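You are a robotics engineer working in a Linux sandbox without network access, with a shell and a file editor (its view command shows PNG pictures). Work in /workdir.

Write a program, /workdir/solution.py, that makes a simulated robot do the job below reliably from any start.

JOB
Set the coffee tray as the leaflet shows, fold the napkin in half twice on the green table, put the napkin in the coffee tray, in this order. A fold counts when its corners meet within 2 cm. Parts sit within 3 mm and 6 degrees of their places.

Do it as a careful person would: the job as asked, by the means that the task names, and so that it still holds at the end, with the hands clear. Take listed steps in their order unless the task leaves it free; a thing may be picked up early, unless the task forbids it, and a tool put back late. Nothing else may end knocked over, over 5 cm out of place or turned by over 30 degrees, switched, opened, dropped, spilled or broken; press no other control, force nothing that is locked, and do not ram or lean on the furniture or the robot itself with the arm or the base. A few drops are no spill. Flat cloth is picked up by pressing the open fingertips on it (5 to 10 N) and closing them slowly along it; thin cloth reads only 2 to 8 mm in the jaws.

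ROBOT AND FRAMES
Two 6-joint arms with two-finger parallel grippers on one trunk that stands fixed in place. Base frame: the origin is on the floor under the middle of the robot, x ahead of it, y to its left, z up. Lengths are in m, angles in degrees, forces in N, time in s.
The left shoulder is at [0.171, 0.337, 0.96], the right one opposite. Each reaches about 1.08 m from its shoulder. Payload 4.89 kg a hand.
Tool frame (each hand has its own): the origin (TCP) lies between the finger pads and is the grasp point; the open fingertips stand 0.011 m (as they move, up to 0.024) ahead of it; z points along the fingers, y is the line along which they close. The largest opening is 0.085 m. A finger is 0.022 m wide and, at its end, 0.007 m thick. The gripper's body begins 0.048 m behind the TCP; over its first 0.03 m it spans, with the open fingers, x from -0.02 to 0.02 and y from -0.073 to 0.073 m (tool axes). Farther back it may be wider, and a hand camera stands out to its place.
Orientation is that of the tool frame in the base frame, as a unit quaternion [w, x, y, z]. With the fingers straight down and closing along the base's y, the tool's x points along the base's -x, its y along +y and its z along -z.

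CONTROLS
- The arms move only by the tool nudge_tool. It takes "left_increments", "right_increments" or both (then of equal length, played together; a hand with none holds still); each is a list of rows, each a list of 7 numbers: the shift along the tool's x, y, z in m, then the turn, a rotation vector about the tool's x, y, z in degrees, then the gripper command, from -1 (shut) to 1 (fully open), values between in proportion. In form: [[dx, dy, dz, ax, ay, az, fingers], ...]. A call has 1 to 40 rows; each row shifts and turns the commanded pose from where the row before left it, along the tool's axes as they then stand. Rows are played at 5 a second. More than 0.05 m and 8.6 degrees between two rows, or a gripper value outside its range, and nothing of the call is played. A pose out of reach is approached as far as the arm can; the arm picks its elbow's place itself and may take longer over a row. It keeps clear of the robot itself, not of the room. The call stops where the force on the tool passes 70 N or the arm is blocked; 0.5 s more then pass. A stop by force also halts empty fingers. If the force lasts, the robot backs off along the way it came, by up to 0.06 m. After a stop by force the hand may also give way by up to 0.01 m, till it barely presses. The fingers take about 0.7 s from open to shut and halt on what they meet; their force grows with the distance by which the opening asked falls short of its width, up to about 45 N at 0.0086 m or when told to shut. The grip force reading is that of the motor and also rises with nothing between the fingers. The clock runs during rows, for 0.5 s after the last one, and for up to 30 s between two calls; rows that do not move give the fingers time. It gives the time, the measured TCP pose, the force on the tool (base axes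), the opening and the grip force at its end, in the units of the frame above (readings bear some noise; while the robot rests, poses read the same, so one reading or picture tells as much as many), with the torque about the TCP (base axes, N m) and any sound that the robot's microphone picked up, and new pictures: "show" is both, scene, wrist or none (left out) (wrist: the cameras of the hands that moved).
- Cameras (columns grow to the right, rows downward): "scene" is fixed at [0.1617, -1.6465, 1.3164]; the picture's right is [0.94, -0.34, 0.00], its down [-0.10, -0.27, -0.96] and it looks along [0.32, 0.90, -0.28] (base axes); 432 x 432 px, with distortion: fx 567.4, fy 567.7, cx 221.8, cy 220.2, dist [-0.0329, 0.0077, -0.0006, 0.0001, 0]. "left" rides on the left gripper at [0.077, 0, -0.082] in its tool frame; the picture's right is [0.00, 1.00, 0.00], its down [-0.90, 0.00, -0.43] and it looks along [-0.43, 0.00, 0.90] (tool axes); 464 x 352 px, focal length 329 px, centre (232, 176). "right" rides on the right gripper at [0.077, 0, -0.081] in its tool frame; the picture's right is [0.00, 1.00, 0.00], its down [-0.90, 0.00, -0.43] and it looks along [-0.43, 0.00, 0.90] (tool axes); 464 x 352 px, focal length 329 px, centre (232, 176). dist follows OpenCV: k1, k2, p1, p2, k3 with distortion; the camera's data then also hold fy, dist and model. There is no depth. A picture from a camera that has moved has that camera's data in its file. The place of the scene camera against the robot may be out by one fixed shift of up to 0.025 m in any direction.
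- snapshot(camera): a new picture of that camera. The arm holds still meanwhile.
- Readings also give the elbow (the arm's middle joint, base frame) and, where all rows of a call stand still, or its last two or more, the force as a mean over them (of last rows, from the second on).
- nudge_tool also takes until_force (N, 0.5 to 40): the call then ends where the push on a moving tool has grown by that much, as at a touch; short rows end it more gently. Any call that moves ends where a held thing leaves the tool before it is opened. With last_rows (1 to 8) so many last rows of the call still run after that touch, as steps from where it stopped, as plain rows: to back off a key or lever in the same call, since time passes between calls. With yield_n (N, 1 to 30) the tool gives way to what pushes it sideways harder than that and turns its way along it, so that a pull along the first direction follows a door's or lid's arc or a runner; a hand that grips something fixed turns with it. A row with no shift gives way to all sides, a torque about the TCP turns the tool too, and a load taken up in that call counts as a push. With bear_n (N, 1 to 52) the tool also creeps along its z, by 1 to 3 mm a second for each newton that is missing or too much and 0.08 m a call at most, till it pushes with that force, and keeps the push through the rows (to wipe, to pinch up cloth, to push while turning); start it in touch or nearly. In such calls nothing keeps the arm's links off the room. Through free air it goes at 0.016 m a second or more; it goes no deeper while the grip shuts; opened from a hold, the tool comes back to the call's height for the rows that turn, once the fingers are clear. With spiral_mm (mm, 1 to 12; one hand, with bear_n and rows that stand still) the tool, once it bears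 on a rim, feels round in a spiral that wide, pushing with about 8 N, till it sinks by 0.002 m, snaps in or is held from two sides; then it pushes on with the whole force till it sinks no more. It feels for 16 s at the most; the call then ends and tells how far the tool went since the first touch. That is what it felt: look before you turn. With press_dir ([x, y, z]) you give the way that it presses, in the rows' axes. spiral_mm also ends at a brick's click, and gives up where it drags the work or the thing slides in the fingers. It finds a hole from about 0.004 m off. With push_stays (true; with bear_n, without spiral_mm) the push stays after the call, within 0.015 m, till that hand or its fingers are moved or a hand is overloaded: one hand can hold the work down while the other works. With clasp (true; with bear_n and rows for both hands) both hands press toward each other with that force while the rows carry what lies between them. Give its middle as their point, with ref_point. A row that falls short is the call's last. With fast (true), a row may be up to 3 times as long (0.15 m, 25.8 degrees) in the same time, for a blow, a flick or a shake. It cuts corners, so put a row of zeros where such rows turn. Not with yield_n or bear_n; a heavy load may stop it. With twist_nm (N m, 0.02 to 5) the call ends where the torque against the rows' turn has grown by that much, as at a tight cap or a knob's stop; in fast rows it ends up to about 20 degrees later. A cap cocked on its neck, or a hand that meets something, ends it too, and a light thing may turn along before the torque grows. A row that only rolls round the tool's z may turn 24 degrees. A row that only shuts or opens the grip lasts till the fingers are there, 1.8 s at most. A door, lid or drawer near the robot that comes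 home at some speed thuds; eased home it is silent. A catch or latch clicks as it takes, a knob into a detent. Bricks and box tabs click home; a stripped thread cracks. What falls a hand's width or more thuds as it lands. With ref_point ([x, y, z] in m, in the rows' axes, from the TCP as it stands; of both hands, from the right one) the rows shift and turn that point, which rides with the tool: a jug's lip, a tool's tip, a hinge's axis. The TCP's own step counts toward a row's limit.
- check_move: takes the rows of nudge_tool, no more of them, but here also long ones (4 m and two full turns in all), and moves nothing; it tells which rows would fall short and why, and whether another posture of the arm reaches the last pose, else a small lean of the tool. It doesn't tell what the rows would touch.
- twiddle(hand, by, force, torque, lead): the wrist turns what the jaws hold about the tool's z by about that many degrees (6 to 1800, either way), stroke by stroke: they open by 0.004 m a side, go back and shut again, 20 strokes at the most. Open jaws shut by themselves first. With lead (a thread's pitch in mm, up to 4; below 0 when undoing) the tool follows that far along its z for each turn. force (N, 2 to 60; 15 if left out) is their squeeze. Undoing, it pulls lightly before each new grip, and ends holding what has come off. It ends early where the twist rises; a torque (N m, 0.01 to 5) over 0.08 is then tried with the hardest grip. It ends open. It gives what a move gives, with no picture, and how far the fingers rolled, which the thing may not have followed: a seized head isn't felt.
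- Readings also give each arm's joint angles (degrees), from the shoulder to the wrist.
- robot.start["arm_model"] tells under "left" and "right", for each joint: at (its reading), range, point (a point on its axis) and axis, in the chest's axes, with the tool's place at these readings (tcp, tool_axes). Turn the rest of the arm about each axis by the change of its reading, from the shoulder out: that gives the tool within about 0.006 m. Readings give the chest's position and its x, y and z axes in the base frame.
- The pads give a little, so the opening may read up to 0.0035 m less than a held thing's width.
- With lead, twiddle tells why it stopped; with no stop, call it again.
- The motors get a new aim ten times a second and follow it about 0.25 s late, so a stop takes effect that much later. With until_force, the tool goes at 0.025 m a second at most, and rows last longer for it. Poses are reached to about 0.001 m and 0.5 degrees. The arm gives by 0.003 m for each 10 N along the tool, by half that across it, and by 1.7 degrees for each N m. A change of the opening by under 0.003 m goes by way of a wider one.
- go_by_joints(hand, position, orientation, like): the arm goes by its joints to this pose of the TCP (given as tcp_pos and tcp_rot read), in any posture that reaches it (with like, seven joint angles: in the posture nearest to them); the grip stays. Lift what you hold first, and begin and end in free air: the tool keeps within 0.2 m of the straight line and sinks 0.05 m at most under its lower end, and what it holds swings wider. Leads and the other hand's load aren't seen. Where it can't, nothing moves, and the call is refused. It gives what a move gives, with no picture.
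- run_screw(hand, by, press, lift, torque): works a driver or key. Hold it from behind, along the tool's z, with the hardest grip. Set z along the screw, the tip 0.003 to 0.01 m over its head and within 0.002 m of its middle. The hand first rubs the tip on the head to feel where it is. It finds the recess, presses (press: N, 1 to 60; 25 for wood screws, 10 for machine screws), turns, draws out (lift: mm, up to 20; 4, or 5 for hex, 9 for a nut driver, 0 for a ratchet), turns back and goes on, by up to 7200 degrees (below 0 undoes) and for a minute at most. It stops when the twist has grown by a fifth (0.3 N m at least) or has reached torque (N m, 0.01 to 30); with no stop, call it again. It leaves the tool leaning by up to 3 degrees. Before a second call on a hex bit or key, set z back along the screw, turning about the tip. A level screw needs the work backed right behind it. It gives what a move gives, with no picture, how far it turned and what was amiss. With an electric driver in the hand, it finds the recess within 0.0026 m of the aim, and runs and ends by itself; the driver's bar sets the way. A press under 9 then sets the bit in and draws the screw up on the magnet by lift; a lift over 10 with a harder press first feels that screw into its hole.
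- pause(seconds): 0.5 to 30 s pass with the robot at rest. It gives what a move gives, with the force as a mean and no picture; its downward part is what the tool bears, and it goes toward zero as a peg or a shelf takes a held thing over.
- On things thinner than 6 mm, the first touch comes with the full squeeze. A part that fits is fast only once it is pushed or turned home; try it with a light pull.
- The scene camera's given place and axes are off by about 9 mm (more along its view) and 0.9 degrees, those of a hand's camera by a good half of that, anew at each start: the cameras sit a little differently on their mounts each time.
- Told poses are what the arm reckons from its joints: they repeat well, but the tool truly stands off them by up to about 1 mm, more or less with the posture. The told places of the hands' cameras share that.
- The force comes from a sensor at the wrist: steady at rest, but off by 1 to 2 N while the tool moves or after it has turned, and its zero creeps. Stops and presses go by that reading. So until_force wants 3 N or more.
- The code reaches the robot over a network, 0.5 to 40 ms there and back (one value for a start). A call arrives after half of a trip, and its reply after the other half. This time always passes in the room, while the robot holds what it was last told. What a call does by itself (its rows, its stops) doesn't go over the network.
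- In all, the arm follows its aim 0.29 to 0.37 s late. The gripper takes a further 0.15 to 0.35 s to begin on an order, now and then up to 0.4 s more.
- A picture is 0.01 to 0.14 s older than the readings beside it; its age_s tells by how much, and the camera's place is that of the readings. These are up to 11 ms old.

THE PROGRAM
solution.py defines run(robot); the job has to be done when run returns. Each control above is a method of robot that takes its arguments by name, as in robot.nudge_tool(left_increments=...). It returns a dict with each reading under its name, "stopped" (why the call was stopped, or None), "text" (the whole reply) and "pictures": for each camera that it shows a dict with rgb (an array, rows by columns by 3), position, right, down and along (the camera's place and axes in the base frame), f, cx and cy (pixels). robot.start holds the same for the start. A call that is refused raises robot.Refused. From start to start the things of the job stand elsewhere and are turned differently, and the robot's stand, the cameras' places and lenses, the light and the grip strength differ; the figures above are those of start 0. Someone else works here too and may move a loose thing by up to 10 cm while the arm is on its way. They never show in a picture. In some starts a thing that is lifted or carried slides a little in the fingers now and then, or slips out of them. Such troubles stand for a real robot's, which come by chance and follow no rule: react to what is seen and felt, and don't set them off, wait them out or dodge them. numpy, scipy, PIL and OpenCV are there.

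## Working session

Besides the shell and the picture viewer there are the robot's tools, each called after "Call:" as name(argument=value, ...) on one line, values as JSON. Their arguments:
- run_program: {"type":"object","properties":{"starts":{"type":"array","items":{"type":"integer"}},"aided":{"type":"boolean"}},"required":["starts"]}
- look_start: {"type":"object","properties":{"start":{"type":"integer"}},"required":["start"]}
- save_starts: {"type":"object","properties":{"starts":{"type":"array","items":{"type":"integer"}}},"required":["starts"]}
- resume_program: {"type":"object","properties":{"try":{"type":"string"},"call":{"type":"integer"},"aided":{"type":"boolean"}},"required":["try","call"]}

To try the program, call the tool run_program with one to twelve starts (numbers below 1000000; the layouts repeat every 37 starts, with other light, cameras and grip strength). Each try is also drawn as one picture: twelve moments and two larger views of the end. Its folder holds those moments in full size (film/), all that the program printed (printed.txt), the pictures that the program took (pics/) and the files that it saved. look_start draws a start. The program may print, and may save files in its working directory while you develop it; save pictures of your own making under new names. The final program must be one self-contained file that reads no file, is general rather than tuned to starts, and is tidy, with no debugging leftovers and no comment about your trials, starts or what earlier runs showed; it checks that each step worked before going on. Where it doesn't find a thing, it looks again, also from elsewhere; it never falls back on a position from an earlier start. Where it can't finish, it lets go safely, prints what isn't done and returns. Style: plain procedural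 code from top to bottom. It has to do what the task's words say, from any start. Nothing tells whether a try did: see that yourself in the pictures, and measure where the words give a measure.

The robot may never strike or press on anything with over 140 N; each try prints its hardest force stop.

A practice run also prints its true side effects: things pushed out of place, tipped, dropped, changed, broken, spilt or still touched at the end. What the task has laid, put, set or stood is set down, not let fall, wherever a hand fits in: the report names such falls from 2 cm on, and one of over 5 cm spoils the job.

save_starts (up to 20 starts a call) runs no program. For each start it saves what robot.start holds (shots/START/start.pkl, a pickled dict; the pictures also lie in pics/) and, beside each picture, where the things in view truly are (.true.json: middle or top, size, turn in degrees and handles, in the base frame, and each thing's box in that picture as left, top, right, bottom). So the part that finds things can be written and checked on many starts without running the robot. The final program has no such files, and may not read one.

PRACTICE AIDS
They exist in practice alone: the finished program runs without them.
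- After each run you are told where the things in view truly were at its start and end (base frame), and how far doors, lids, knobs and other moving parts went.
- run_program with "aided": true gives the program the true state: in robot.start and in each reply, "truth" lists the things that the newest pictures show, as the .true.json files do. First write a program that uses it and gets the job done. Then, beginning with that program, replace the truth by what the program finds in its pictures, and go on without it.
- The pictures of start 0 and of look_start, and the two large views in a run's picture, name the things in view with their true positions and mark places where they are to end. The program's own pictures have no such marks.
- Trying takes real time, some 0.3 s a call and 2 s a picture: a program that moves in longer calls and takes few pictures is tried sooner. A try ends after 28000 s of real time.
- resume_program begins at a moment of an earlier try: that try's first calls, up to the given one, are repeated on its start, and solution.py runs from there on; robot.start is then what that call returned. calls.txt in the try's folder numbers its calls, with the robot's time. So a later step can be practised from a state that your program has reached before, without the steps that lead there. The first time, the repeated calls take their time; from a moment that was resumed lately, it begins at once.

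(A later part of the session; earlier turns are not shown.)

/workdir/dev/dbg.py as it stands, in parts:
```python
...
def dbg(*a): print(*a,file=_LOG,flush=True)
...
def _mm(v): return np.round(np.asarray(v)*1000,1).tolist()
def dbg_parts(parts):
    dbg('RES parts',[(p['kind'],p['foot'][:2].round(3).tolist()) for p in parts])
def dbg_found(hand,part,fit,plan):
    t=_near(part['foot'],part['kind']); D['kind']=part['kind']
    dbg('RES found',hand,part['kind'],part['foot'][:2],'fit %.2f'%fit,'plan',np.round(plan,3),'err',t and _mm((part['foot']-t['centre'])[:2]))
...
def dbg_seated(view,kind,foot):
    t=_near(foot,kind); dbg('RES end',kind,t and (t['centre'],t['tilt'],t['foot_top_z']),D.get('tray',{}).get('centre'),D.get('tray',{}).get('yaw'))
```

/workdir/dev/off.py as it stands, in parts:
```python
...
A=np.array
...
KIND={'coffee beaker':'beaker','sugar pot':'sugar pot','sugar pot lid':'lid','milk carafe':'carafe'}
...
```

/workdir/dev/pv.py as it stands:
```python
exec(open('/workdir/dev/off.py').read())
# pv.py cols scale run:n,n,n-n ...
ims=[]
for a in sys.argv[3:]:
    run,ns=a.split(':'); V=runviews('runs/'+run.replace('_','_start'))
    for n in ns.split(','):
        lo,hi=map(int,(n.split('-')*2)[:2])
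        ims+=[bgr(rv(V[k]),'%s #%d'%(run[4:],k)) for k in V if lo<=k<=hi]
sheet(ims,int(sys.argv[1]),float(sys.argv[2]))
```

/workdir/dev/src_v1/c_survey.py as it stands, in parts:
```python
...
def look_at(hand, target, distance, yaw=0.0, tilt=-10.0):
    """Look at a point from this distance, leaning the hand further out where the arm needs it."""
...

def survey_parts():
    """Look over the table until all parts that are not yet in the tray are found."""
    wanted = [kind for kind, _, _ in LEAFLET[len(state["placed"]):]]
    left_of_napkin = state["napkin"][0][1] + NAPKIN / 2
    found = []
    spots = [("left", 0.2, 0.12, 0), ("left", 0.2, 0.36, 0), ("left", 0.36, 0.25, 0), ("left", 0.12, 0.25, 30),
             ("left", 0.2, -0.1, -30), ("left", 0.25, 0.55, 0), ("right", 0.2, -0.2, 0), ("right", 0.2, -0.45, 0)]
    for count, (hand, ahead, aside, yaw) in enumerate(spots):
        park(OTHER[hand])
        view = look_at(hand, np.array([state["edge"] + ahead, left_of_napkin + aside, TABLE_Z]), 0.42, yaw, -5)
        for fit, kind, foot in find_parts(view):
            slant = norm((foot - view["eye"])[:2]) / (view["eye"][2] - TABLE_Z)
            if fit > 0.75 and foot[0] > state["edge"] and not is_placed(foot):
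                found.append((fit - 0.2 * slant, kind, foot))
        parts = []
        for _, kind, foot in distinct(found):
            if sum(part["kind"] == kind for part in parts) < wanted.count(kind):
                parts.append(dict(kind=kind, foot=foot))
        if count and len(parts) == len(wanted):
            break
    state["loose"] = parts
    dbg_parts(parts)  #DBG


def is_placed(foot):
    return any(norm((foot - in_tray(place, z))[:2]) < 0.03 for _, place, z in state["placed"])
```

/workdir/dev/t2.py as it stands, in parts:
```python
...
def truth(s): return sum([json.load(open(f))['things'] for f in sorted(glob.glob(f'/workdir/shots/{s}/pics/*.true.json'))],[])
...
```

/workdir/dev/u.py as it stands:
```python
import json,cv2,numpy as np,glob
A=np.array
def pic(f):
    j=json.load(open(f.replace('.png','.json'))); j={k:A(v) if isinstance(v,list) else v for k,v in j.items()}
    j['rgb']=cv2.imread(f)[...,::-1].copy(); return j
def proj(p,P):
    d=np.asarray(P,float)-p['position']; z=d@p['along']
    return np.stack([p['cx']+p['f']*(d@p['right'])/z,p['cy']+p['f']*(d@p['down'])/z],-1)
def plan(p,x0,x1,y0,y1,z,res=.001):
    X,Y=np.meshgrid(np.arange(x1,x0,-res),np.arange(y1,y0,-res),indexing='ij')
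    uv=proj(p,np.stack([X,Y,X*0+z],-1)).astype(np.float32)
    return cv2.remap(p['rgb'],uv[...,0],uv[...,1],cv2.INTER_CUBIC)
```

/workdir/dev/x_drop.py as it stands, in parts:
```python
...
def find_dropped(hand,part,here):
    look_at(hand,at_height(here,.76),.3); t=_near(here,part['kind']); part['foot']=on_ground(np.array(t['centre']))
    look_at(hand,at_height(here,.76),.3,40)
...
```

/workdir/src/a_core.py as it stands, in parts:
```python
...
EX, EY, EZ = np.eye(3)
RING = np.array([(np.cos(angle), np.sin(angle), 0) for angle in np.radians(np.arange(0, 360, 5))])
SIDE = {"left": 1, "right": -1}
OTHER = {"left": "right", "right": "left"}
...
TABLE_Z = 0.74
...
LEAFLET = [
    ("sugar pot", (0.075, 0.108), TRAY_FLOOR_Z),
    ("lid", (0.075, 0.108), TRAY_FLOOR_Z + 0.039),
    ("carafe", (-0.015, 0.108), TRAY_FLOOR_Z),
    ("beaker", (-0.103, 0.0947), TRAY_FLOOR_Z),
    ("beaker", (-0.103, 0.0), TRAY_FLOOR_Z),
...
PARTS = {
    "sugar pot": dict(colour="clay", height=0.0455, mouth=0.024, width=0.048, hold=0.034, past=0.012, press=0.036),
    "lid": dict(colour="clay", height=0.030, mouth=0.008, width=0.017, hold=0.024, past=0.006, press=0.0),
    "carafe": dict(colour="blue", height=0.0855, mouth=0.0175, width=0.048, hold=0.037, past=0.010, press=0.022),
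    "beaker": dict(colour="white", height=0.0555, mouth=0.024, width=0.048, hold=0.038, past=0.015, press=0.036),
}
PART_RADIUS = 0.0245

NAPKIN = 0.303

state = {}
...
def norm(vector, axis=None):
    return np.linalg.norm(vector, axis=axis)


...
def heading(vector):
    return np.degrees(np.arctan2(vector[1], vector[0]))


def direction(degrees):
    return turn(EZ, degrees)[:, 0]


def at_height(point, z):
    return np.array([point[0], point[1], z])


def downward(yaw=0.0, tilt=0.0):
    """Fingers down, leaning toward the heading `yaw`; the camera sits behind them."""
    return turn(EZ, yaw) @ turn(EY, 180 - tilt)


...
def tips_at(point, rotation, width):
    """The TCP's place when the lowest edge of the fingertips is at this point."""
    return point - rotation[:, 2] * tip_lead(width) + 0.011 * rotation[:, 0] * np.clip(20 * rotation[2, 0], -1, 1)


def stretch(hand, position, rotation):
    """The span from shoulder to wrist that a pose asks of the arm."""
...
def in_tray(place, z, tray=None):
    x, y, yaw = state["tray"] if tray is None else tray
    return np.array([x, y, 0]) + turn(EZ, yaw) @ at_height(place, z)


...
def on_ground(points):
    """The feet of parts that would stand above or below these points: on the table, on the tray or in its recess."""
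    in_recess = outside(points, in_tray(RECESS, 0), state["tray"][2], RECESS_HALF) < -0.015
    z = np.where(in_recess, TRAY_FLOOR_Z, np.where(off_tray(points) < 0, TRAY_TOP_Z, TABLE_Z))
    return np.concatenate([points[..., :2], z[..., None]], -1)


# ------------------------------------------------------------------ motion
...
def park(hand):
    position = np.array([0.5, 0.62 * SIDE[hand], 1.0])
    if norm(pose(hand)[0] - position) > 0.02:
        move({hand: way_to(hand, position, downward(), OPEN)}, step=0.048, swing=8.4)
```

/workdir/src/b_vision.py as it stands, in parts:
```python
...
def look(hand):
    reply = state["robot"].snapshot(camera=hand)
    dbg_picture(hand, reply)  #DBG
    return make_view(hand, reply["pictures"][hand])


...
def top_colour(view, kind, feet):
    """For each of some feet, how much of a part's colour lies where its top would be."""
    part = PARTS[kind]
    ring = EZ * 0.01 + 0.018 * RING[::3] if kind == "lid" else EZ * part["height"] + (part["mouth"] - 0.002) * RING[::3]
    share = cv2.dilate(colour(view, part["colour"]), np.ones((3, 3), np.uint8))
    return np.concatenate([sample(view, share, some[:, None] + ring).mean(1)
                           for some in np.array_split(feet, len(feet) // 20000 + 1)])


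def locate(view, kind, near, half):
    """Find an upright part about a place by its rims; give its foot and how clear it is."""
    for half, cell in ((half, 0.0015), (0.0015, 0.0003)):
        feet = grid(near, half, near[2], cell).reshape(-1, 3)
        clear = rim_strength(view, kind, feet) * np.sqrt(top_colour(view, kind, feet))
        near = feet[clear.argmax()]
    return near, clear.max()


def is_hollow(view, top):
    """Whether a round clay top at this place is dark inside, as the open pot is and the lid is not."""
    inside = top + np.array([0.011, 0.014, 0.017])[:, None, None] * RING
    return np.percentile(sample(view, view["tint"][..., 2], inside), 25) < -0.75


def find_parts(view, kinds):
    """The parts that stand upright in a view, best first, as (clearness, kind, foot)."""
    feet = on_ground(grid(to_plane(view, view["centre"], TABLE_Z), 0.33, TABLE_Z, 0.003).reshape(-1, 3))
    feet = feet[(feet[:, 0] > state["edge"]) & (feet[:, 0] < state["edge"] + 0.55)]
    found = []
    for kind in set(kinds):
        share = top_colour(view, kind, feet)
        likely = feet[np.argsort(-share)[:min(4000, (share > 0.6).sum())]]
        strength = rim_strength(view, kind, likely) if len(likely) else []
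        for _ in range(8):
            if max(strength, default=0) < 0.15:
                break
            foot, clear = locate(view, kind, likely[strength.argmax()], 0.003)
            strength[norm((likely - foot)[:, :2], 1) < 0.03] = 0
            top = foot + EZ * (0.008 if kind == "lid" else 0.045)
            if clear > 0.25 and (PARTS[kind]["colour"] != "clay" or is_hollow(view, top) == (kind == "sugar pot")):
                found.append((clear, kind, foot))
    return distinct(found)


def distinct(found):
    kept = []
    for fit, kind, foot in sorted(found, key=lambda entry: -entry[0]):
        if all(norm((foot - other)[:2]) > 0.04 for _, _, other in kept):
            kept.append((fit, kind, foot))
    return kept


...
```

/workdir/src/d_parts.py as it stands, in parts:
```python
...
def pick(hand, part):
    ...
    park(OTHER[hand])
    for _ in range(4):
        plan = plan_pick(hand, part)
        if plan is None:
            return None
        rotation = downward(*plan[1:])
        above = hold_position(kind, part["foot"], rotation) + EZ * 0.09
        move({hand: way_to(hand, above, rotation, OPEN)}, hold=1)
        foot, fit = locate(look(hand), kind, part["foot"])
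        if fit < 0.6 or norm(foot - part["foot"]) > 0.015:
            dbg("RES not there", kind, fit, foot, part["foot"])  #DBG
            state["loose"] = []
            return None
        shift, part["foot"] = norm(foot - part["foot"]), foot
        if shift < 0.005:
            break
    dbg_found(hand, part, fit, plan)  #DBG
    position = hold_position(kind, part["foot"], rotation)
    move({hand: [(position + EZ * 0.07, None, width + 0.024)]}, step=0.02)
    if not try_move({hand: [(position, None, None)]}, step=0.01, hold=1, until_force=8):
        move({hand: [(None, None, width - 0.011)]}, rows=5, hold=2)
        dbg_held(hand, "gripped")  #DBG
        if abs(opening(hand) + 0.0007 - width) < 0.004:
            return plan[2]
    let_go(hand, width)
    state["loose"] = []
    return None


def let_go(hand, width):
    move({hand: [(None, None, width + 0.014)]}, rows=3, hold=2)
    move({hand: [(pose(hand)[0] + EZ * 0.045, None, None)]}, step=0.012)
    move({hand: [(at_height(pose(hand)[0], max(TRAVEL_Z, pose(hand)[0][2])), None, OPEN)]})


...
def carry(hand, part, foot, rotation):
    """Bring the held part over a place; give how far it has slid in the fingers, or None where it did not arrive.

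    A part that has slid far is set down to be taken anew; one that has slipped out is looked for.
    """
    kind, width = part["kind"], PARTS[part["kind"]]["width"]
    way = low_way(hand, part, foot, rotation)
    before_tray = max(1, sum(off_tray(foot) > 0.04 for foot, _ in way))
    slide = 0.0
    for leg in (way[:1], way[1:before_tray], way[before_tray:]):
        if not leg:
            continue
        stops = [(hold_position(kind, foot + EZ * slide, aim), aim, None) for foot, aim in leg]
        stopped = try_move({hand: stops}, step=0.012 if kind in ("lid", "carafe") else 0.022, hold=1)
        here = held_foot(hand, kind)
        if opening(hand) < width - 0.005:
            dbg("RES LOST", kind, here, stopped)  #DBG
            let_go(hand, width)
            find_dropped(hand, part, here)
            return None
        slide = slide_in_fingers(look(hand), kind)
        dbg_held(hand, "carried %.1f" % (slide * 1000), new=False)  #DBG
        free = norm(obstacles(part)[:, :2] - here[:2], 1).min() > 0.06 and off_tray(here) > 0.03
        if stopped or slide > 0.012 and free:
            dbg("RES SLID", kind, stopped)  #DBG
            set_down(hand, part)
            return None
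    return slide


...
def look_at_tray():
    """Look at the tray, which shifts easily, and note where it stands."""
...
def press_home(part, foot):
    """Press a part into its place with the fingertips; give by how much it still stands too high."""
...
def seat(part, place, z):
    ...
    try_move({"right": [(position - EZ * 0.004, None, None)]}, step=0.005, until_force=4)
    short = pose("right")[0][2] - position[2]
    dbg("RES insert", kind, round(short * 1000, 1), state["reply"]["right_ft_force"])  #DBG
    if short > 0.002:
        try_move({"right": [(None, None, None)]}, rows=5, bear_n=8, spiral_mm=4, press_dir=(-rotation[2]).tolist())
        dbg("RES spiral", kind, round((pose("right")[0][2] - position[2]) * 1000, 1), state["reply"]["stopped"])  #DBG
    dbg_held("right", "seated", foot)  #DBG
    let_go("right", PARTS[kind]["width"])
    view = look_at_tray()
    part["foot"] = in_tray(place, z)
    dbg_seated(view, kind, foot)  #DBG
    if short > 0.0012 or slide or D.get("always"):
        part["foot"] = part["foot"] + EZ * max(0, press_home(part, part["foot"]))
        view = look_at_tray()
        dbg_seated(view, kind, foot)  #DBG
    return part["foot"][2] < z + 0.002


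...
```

View /workdir/dev/m.png

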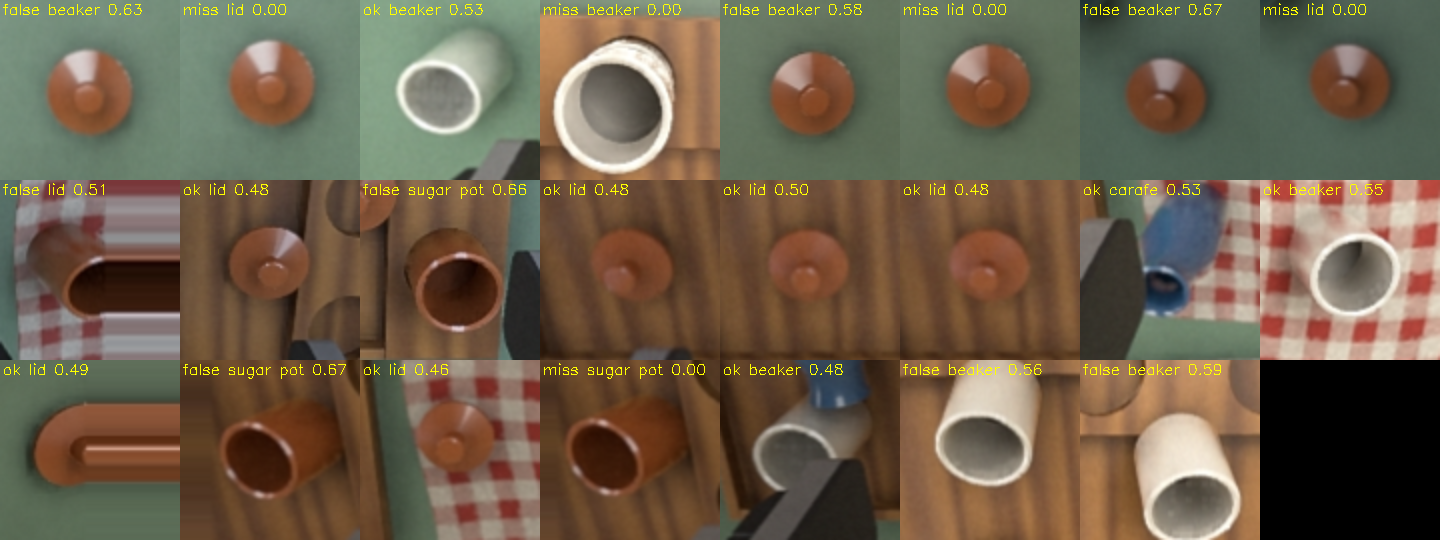

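```bash
cd /workdir && python - <<'EOF'
s=open('src/b_vision.py').read()
s=s.replace('''    ring = EZ * 0.01 + 0.018 * RING[::3] if kind == "lid" else EZ * part["height"] + (part["mouth"] - 0.002) * RING[::3]
''','''    radii = {"lid": [0.018], "beaker": [0.022, 0.014]}.get(kind, [part["mouth"] - 0.002])
    ring = EZ * (0.01 if kind == "lid" else part["height"]) + np.concatenate([size * RING[::4] for size in radii])
''')
s=s.replace('''            if clear > 0.25 and (PARTS[kind]["colour"] != "clay" or is_hollow(view, top) == (kind == "sugar pot")):
                found.append((clear, kind, foot))
    return distinct(found)''','''            likeness = PARTS[kind]["colour"] != "clay" or is_hollow(view, top) == (kind == "sugar pot")
            if clear > 0.45 and likeness and not is_placed(foot):
                found.append((clear, kind, foot))
    return distinct(found)''')
s=s.replace('''def distinct(found):
    kept = []
    for fit, kind, foot in sorted(found, key=lambda entry: -entry[0]):
        if all(norm((foot - other)[:2]) > 0.04 for _, _, other in kept):
            kept.append((fit, kind, foot))''','''def is_placed(foot):
    return any(norm((foot - in_tray(place, z))[:2]) < 0.03 and foot[2] < z + 0.03 for _, place, z in state["placed"])


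def distinct(found):
    kept = []
    for clear, kind, foot in sorted(found, key=lambda entry: -entry[0]):
        if all(norm((foot - other)[:2]) > 0.04 for _, _, other in kept):
            kept.append((clear, kind, foot))''')
s=s.replace('''        near = feet[clear.argmax()]
    return near, clear.max()''','''        near = feet[clear.argmax()]
    return near, clear.max() * (1.25 if kind == "lid" else 1)''')
open('src/b_vision.py','w').write(s)

s=open('src/a_core.py').read()
s=s.replace('''    """The feet of parts that would stand above or below these points: on the table, on the tray or in its recess."""''','''    """The feet of parts that would stand at these points: on the table, on the tray or in the next place to fill."""''')
s=s.replace('''TRAY_TOP_Z, TABLE_Z))
''','''TRAY_TOP_Z, TABLE_Z))
    for _, place, level in LEAFLET[len(state["placed"]):][:1]:
        z = np.where(norm((points - in_tray(place, 0))[..., :2], -1) < 0.006, level, z)
''')
open('src/a_core.py','w').write(s)

s=open('src/c_survey.py').read()
a=s.index('def survey_parts')
s=s[:a]+'''def survey_parts():
    """Look over the table until all parts that are not yet in the tray are found."""
    wanted = [kind for kind, _, _ in LEAFLET[len(state["placed"]):]]
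    left_of_napkin = state["napkin"][0][1] + NAPKIN / 2
    found = []
    spots = [("left", 0.2, 0.12, 0), ("left", 0.2, 0.36, 0), ("left", 0.36, 0.25, 0), ("left", 0.12, 0.25, 30),
             ("left", 0.2, -0.1, -30), ("left", 0.25, 0.55, 0), ("right", 0.2, -0.2, 0), ("right", 0.2, -0.45, 0)]
    for count, (hand, ahead, aside, yaw) in enumerate(spots):
        park(OTHER[hand])
        view = look_at(hand, np.array([state["edge"] + ahead, left_of_napkin + aside, TABLE_Z]), 0.42, yaw, -5)
        found += find_parts(view, wanted)
        parts = []
        for clear, kind, foot in distinct(found):
            if sum(part["kind"] == kind for part in parts) < wanted.count(kind):
                parts.append(dict(kind=kind, foot=foot, clear=clear))
        if count and sum(part["clear"] > CLEAR for part in parts) == len(wanted):
            break
    state["loose"] = parts
    dbg_parts(parts)  #DBG


def is_known(foot, but=None):
    return any(norm((foot - part["foot"])[:2]) < 0.02 for part in state["loose"] if part is not but)


def find_again(hand, part, spot):
    """Look for a part that has slipped out of the fingers or been moved; failing that, forget where all parts were."""
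    for yaw in (0, 45):
        view = look_at(hand, at_height(spot, TABLE_Z), 0.36, SIDE[hand] * -yaw)
        for clear, _, foot in find_parts(view, [part["kind"]]):
            if clear > CLEAR and not is_known(foot, part):
                dbg("RES found again", part["kind"], clear, foot)  #DBG
                part["foot"] = foot
                return
    state["loose"] = []
'''
open('src/c_survey.py','w').write(s)
s=open('src/a_core.py').read()
s=s.replace("PART_RADIUS = 0.0245\n","PART_RADIUS = 0.0245\nCLEAR = 0.62\n")
open('src/a_core.py','w').write(s)

s=open('src/d_parts.py').read()
s=s.replace('''        foot, fit = locate(look(hand), kind, part["foot"])
        if fit < 0.6 or norm(foot - part["foot"]) > 0.015:
            dbg("RES not there", kind, fit, foot, part["foot"])  #DBG
            state["loose"] = []
            return None
''','''        view = look(hand)
        foot, clear = locate(view, kind, part["foot"], 0.015)
        if clear < 0.55:
            dbg("RES not there", kind, clear, foot, part["foot"])  #DBG
            find_again(hand, part, part["foot"])
            return None
        if any(sure > 0.75 and not is_known(other) for sure, _, other in find_parts(view, PARTS)):
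            dbg("RES stranger", find_parts(view, PARTS))  #DBG
            state["loose"] = []
            return None
''')
s=s.replace("dbg_found(hand, part, fit, plan)","dbg_found(hand, part, clear, plan)")
s=s.replace('''    let_go(hand, width)
    state["loose"] = []
    return None
''','''    let_go(hand, width)
    find_again(hand, part, part["foot"])
    return None
''')
s=s.replace("find_dropped(hand, part, here)","find_again(hand, part, here)")
s=s.replace('''    if short > 0.0012 or slide or D.get("always"):
        part["foot"] = part["foot"] + EZ * max(0, press_home(part, part["foot"]))
        view = look_at_tray()
        dbg_seated(view, kind, foot)  #DBG
    return part["foot"][2] < z + 0.002
''','''    if short > 0.0012 or slide:
        high = press_home(part, part["foot"])
        view = look_at_tray()
        dbg_seated(view, kind, foot)  #DBG
        part["foot"] = in_tray(place, z + max(high, 0))
    seen, clear = locate(view, kind, part["foot"], 0.008)
    dbg("RES check", kind, round(clear, 2), _mm(seen - part["foot"]))  #DBG
    if clear < 0.4:
        find_again("right", part, foot)
        return False
    return part["foot"][2] < z + 0.0025
''')
s=s.replace('''    view = look_at_tray()
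    part["foot"] = in_tray(place, z)
''','''    view = look_at_tray()
    part["foot"] = in_tray(place, z)
''')
open('src/d_parts.py','w').write(s)
EOF
python dev/t19.py | cut -c1-400 | sed 's/np.float64//g'
```

```text
sugar pot 54 [[0.6911, 0.6967, 0.7075, 0.7898, 0.8546], [0.0002, 0.0003, 0.0008, 0.0016, 0.0047]]
  false [(0.67), (0.55), (0.54), (0.53), (0.53), (0.53), (0.53), (0.53), (0.53), (0.53), (0.52), (0.52), (0.52), (0.49)]  miss [('024_start4', 224)]
lid 65 [[0.585, 0.5959, 0.6474, 0.8304, 0.9798], [0.0005, 0.0006, 0.0007, 0.0014, 0.0077]]
  false [(0.64)]  miss []
carafe 61 [[0.538, 0.6619, 0.782, 0.8478, 0.8965], [0.0006, 0.0009, 0.0013, 0.0024, 0.005]]
  false [(0.54), (0.53), (0.52), (0.52), (0.52), (0.51), (0.5), (0.5), (0.48), (0.45)]  miss [('021_start3', 230), ('021_start3', 232), ('022_start13', 213), ('022_start13', 215), ('022_start13', 233), ('022_start13', 235), ('022_start13', 265), ('022_start13', 267), ('022_start13', 285), ('022_star
beaker 226 [[0.4912, 0.657, 0.8013, 0.8661, 0.9078], [0.0001, 0.0003, 0.0006, 0.0015, 0.0067]]
  false [(0.64), (0.63), (0.59), (0.53), (0.53), (0.53), (0.53), (0.52), (0.51), (0.51), (0.51), (0.51), (0.51), (0.51), (0.5), (0.5), (0.5), (0.5), (0.5), (0.5), (0.5), (0.5), np.
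1.7547039670603617
```

```bash
cd /workdir && cat > dev/t21.py <<'EOF'
exec(open('/workdir/dev/off.py').read())
for s in range(37):
    T=truth(s)
    if s==0: print(type(T), (list(T)[:3] if not isinstance(T,dict) else T.keys()))
    break
EOF
python dev/t21.py; cat dev/t2.py | head -30; python dev/pv.py 2 1 2>/dev/null; ls runs/019_start4/pics | tr '\n' ' '
```

```text
<class 'list'> [{'name': 'coffee beaker', 'centre': [0.754, 0.403, 0.768], 'size': [0.048, 0.048, 0.056], 'yaw': 151.0, 'tilt': 0, 'foot_top_z': [0.74, 0.796], 'box': [66, 305, 109, 352]}, {'name': 'coffee beaker', 'centre': [0.666, 0.142, 0.768], 'size': [0.048, 0.048, 0.056], 'yaw': -98.0, 'tilt': 0, 'foot_top_z': [0.74, 0.796]}, {'name': 'coffee beaker', 'centre': [0.693, 0.317, 0.768], 'size': [0.048, 0.048, 0.056], 'yaw': -30.0, 'tilt': 0, 'foot_top_z': [0.74, 0.796]}]
import pickle,json,glob,numpy as np,cv2
def load(s): return pickle.load(open(f'/workdir/shots/{s}/start.pkl','rb'))
def truth(s): return sum([json.load(open(f))['things'] for f in sorted(glob.glob(f'/workdir/shots/{s}/pics/*.true.json'))],[])
def proj(pic,P):
    d=np.asarray(P,float)-pic['position']; z=d@pic['along']
    return np.stack([pic['cx']+pic['f']*(d@pic['right'])/z,pic['cy']+pic['f']*(d@pic['down'])/z],-1)
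if __name__=='__main__':
    out=[]
    for s in range(37):
        st=load(s); pic={k:np.array(v) if isinstance(v,list) else v for k,v in st['pictures']['right'].items()}
        c=np.array([t for t in truth(s) if t['name']=='napkin'][0]['own_corners'])
        p=proj(pic,c)
        if (p.min(0)>0).all() and p[:,0].max()<464 and p[:,1].max()<352:
            dst=np.float32([[20,340],[340,340],[340,20],[20,20]])
            im=cv2.warpPerspective(pic['rgb'][...,::-1].copy(),cv2.getPerspectiveTransform(np.float32(p),dst),(360,360),flags=cv2.INTER_CUBIC)
            cv2.putText(im,str(s),(0,14),0,.5,(0,255,255)); out.append(im)
    print(len(out))
    if out: cv2.imwrite('/workdir/dev/m.png',np.hstack(out[:4]))
000_left.json 000_left.png 000_right.json 000_right.png 000_scene.json 000_scene.png 019_scene.json 019_scene.png 028_scene.json 028_scene.png 037_scene.json 037_scene.png 038_left.json 038_left.png 039_right.json 039_right.png 041_scene.json 041_scene.png 049_scene.json 049_scene.png 050_right.json 050_right.png 
```

```bash
cd /workdir && cat > dev/t21.py <<'EOF'
exec(open('/workdir/dev/off.py').read())
for s in range(37):
    T=truth(s); c=A([t for t in T if t['name']=='napkin'][0]['own_corners']); tr=[t for t in T if t['name']=='coffee tray' and 'centre' in t][0]['centre']
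    P=A([t['centre'] for t in T if t['name'] in KIND]); L,R=(c[0]+c[3])/2,(c[1]+c[2])/2; yaw=heading(L-R)-90; v=direction(yaw+90)
    need=[]
    for h,p in(('left',L-v*.015),('right',R+v*.015)):
        for t in range(0,-60,-5):
            Q=downward(yaw+90*SIDE[h],t)
            if max(stretch(h,tips_at(at_height(p,z),Q,.06),Q) for z in(.74,.88))<.815: break
        need.append(t)
    print(s,tr[:2],c.mean(0)[:2].round(2),round(yaw),'tilt',need,'Ymin %.3f'%(tr[1]+.323),'part y %.2f'%P[P[:,0]<tr[0]+.15,1].min())
EOF
python dev/t21.py; python - <<'EOF'
import cv2,numpy as np
f=['/workdir/runs/019_start4/pics/'+n+'.png' for n in('038_left','039_right','050_right')]+['/workdir/runs/019_start5/pics/'+n+'.png' for n in('038_left','039_right','050_right')]
i=[cv2.imread(x) for x in f]; i=[x if x is not None else i[0]*0 for x in i]
cv2.imwrite('/workdir/dev/m.png',np.vstack([np.hstack(i[:3]),np.hstack(i[3:])]))
EOF
```

```text
0 [0.76, -0.38] [ 0.83 -0.04] 10 tilt [0, 0] Ymin -0.057 part y 0.14
1 [0.81, -0.38] [ 0.82 -0.05] 5 tilt [0, 0] Ymin -0.057 part y 0.15
2 [0.81, -0.28] [0.8  0.04] 2 tilt [0, 0] Ymin 0.043 part y 0.25
3 [0.76, -0.43] [ 0.82 -0.11] 4 tilt [0, 0] Ymin -0.107 part y 0.13
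4 [0.76, -0.28] [0.76 0.04] 5 tilt [0, 0] Ymin 0.043 part y 0.25
5 [0.76, -0.28] [0.8  0.06] -3 tilt [0, 0] Ymin 0.043 part y 0.24
6 [0.76, -0.33] [ 0.75 -0.02] 1 tilt [0, 0] Ymin -0.007 part y 0.21
7 [0.81, -0.33] [ 0.83 -0.02] 1 tilt [0, 0] Ymin -0.007 part y 0.21
8 [0.81, -0.28] [0.82 0.04] 0 tilt [0, 0] Ymin 0.043 part y 0.25
9 [0.76, -0.33] [0.78 0.01] 3 tilt [0, 0] Ymin -0.007 part y 0.21
10 [0.76, -0.43] [ 0.78 -0.09] 3 tilt [0, 0] Ymin -0.107 part y 0.10
11 [0.76, -0.28] [0.74 0.03] 2 tilt [0, 0] Ymin 0.043 part y 0.26
12 [0.76, -0.38] [ 0.76 -0.06] 1 tilt [0, 0] Ymin -0.057 part y 0.16
13 [0.86, -0.28] [0.91 0.06] -2 tilt [0, -10] Ymin 0.043 part y 0.24
14 [0.76, -0.43] [ 0.77 -0.1 ] 2 tilt [0, 0] Ymin -0.107 part y 0.10
15 [0.76, -0.33] [0.76 0.02] 1 tilt [0, 0] Ymin -0.007 part y 0.22
16 [0.76, -0.43] [ 0.76 -0.09] -7 tilt [0, 0] Ymin -0.107 part y 0.12
17 [0.76, -0.23] [0.78 0.09] 1 tilt [0, 0] Ymin 0.093 part y 0.33
18 [0.76, -0.33] [ 0.77 -0.01] 4 tilt [0, 0] Ymin -0.007 part y 0.20
19 [0.76, -0.43] [ 0.81 -0.12] 2 tilt [0, 0] Ymin -0.107 part y 0.13
20 [0.76, -0.28] [0.78 0.03] 2 tilt [0, 0] Ymin 0.043 part y 0.24
21 [0.76, -0.28] [0.81 0.06] 9 tilt [0, 0] Ymin 0.043 part y 0.26
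22 [0.76, -0.33] [ 0.84 -0.  ] -4 tilt [0, 0] Ymin -0.007 part y 0.24
23 [0.76, -0.33] [0.78 0.01] 3 tilt [0, 0] Ymin -0.007 part y 0.23
24 [0.76, -0.43] [ 0.76 -0.1 ] 5 tilt [0, 0] Ymin -0.107 part y 0.13
25 [0.76, -0.43] [ 0.78 -0.11] 1 tilt [0, 0] Ymin -0.107 part y 0.09
26 [0.76, -0.43] [ 0.78 -0.11] 2 tilt [0, 0] Ymin -0.107 part y 0.09
27 [0.76, -0.33] [0.75 0.02] 4 tilt [0, 0] Ymin -0.007 part y 0.20
28 [0.76, -0.33] [ 0.8 -0. ] 0 tilt [0, 0] Ymin -0.007 part y 0.21
29 [0.81, -0.28] [0.81 0.06] 4 tilt [0, 0] Ymin 0.043 part y 0.25
30 [0.76, -0.38] [ 0.76 -0.06] 3 tilt [0, 0] Ymin -0.057 part y 0.18
31 [0.76, -0.23] [0.81 0.1 ] -2 tilt [0, 0] Ymin 0.093 part y 0.30
32 [0.76, -0.43] [ 0.78 -0.11] 5 tilt [0, 0] Ymin -0.107 part y 0.10
33 [0.76, -0.33] [ 0.77 -0.01] 5 tilt [0, 0] Ymin -0.007 part y 0.20
34 [0.76, -0.33] [ 0.8  -0.01] 4 tilt [0, 0] Ymin -0.007 part y 0.21
35 [0.76, -0.33] [0.83 0.03] 8 tilt [0, 0] Ymin -0.007 part y 0.24
36 [0.76, -0.33] [ 0.8 -0. ] 5 tilt [0, 0] Ymin -0.007 part y 0.20
```

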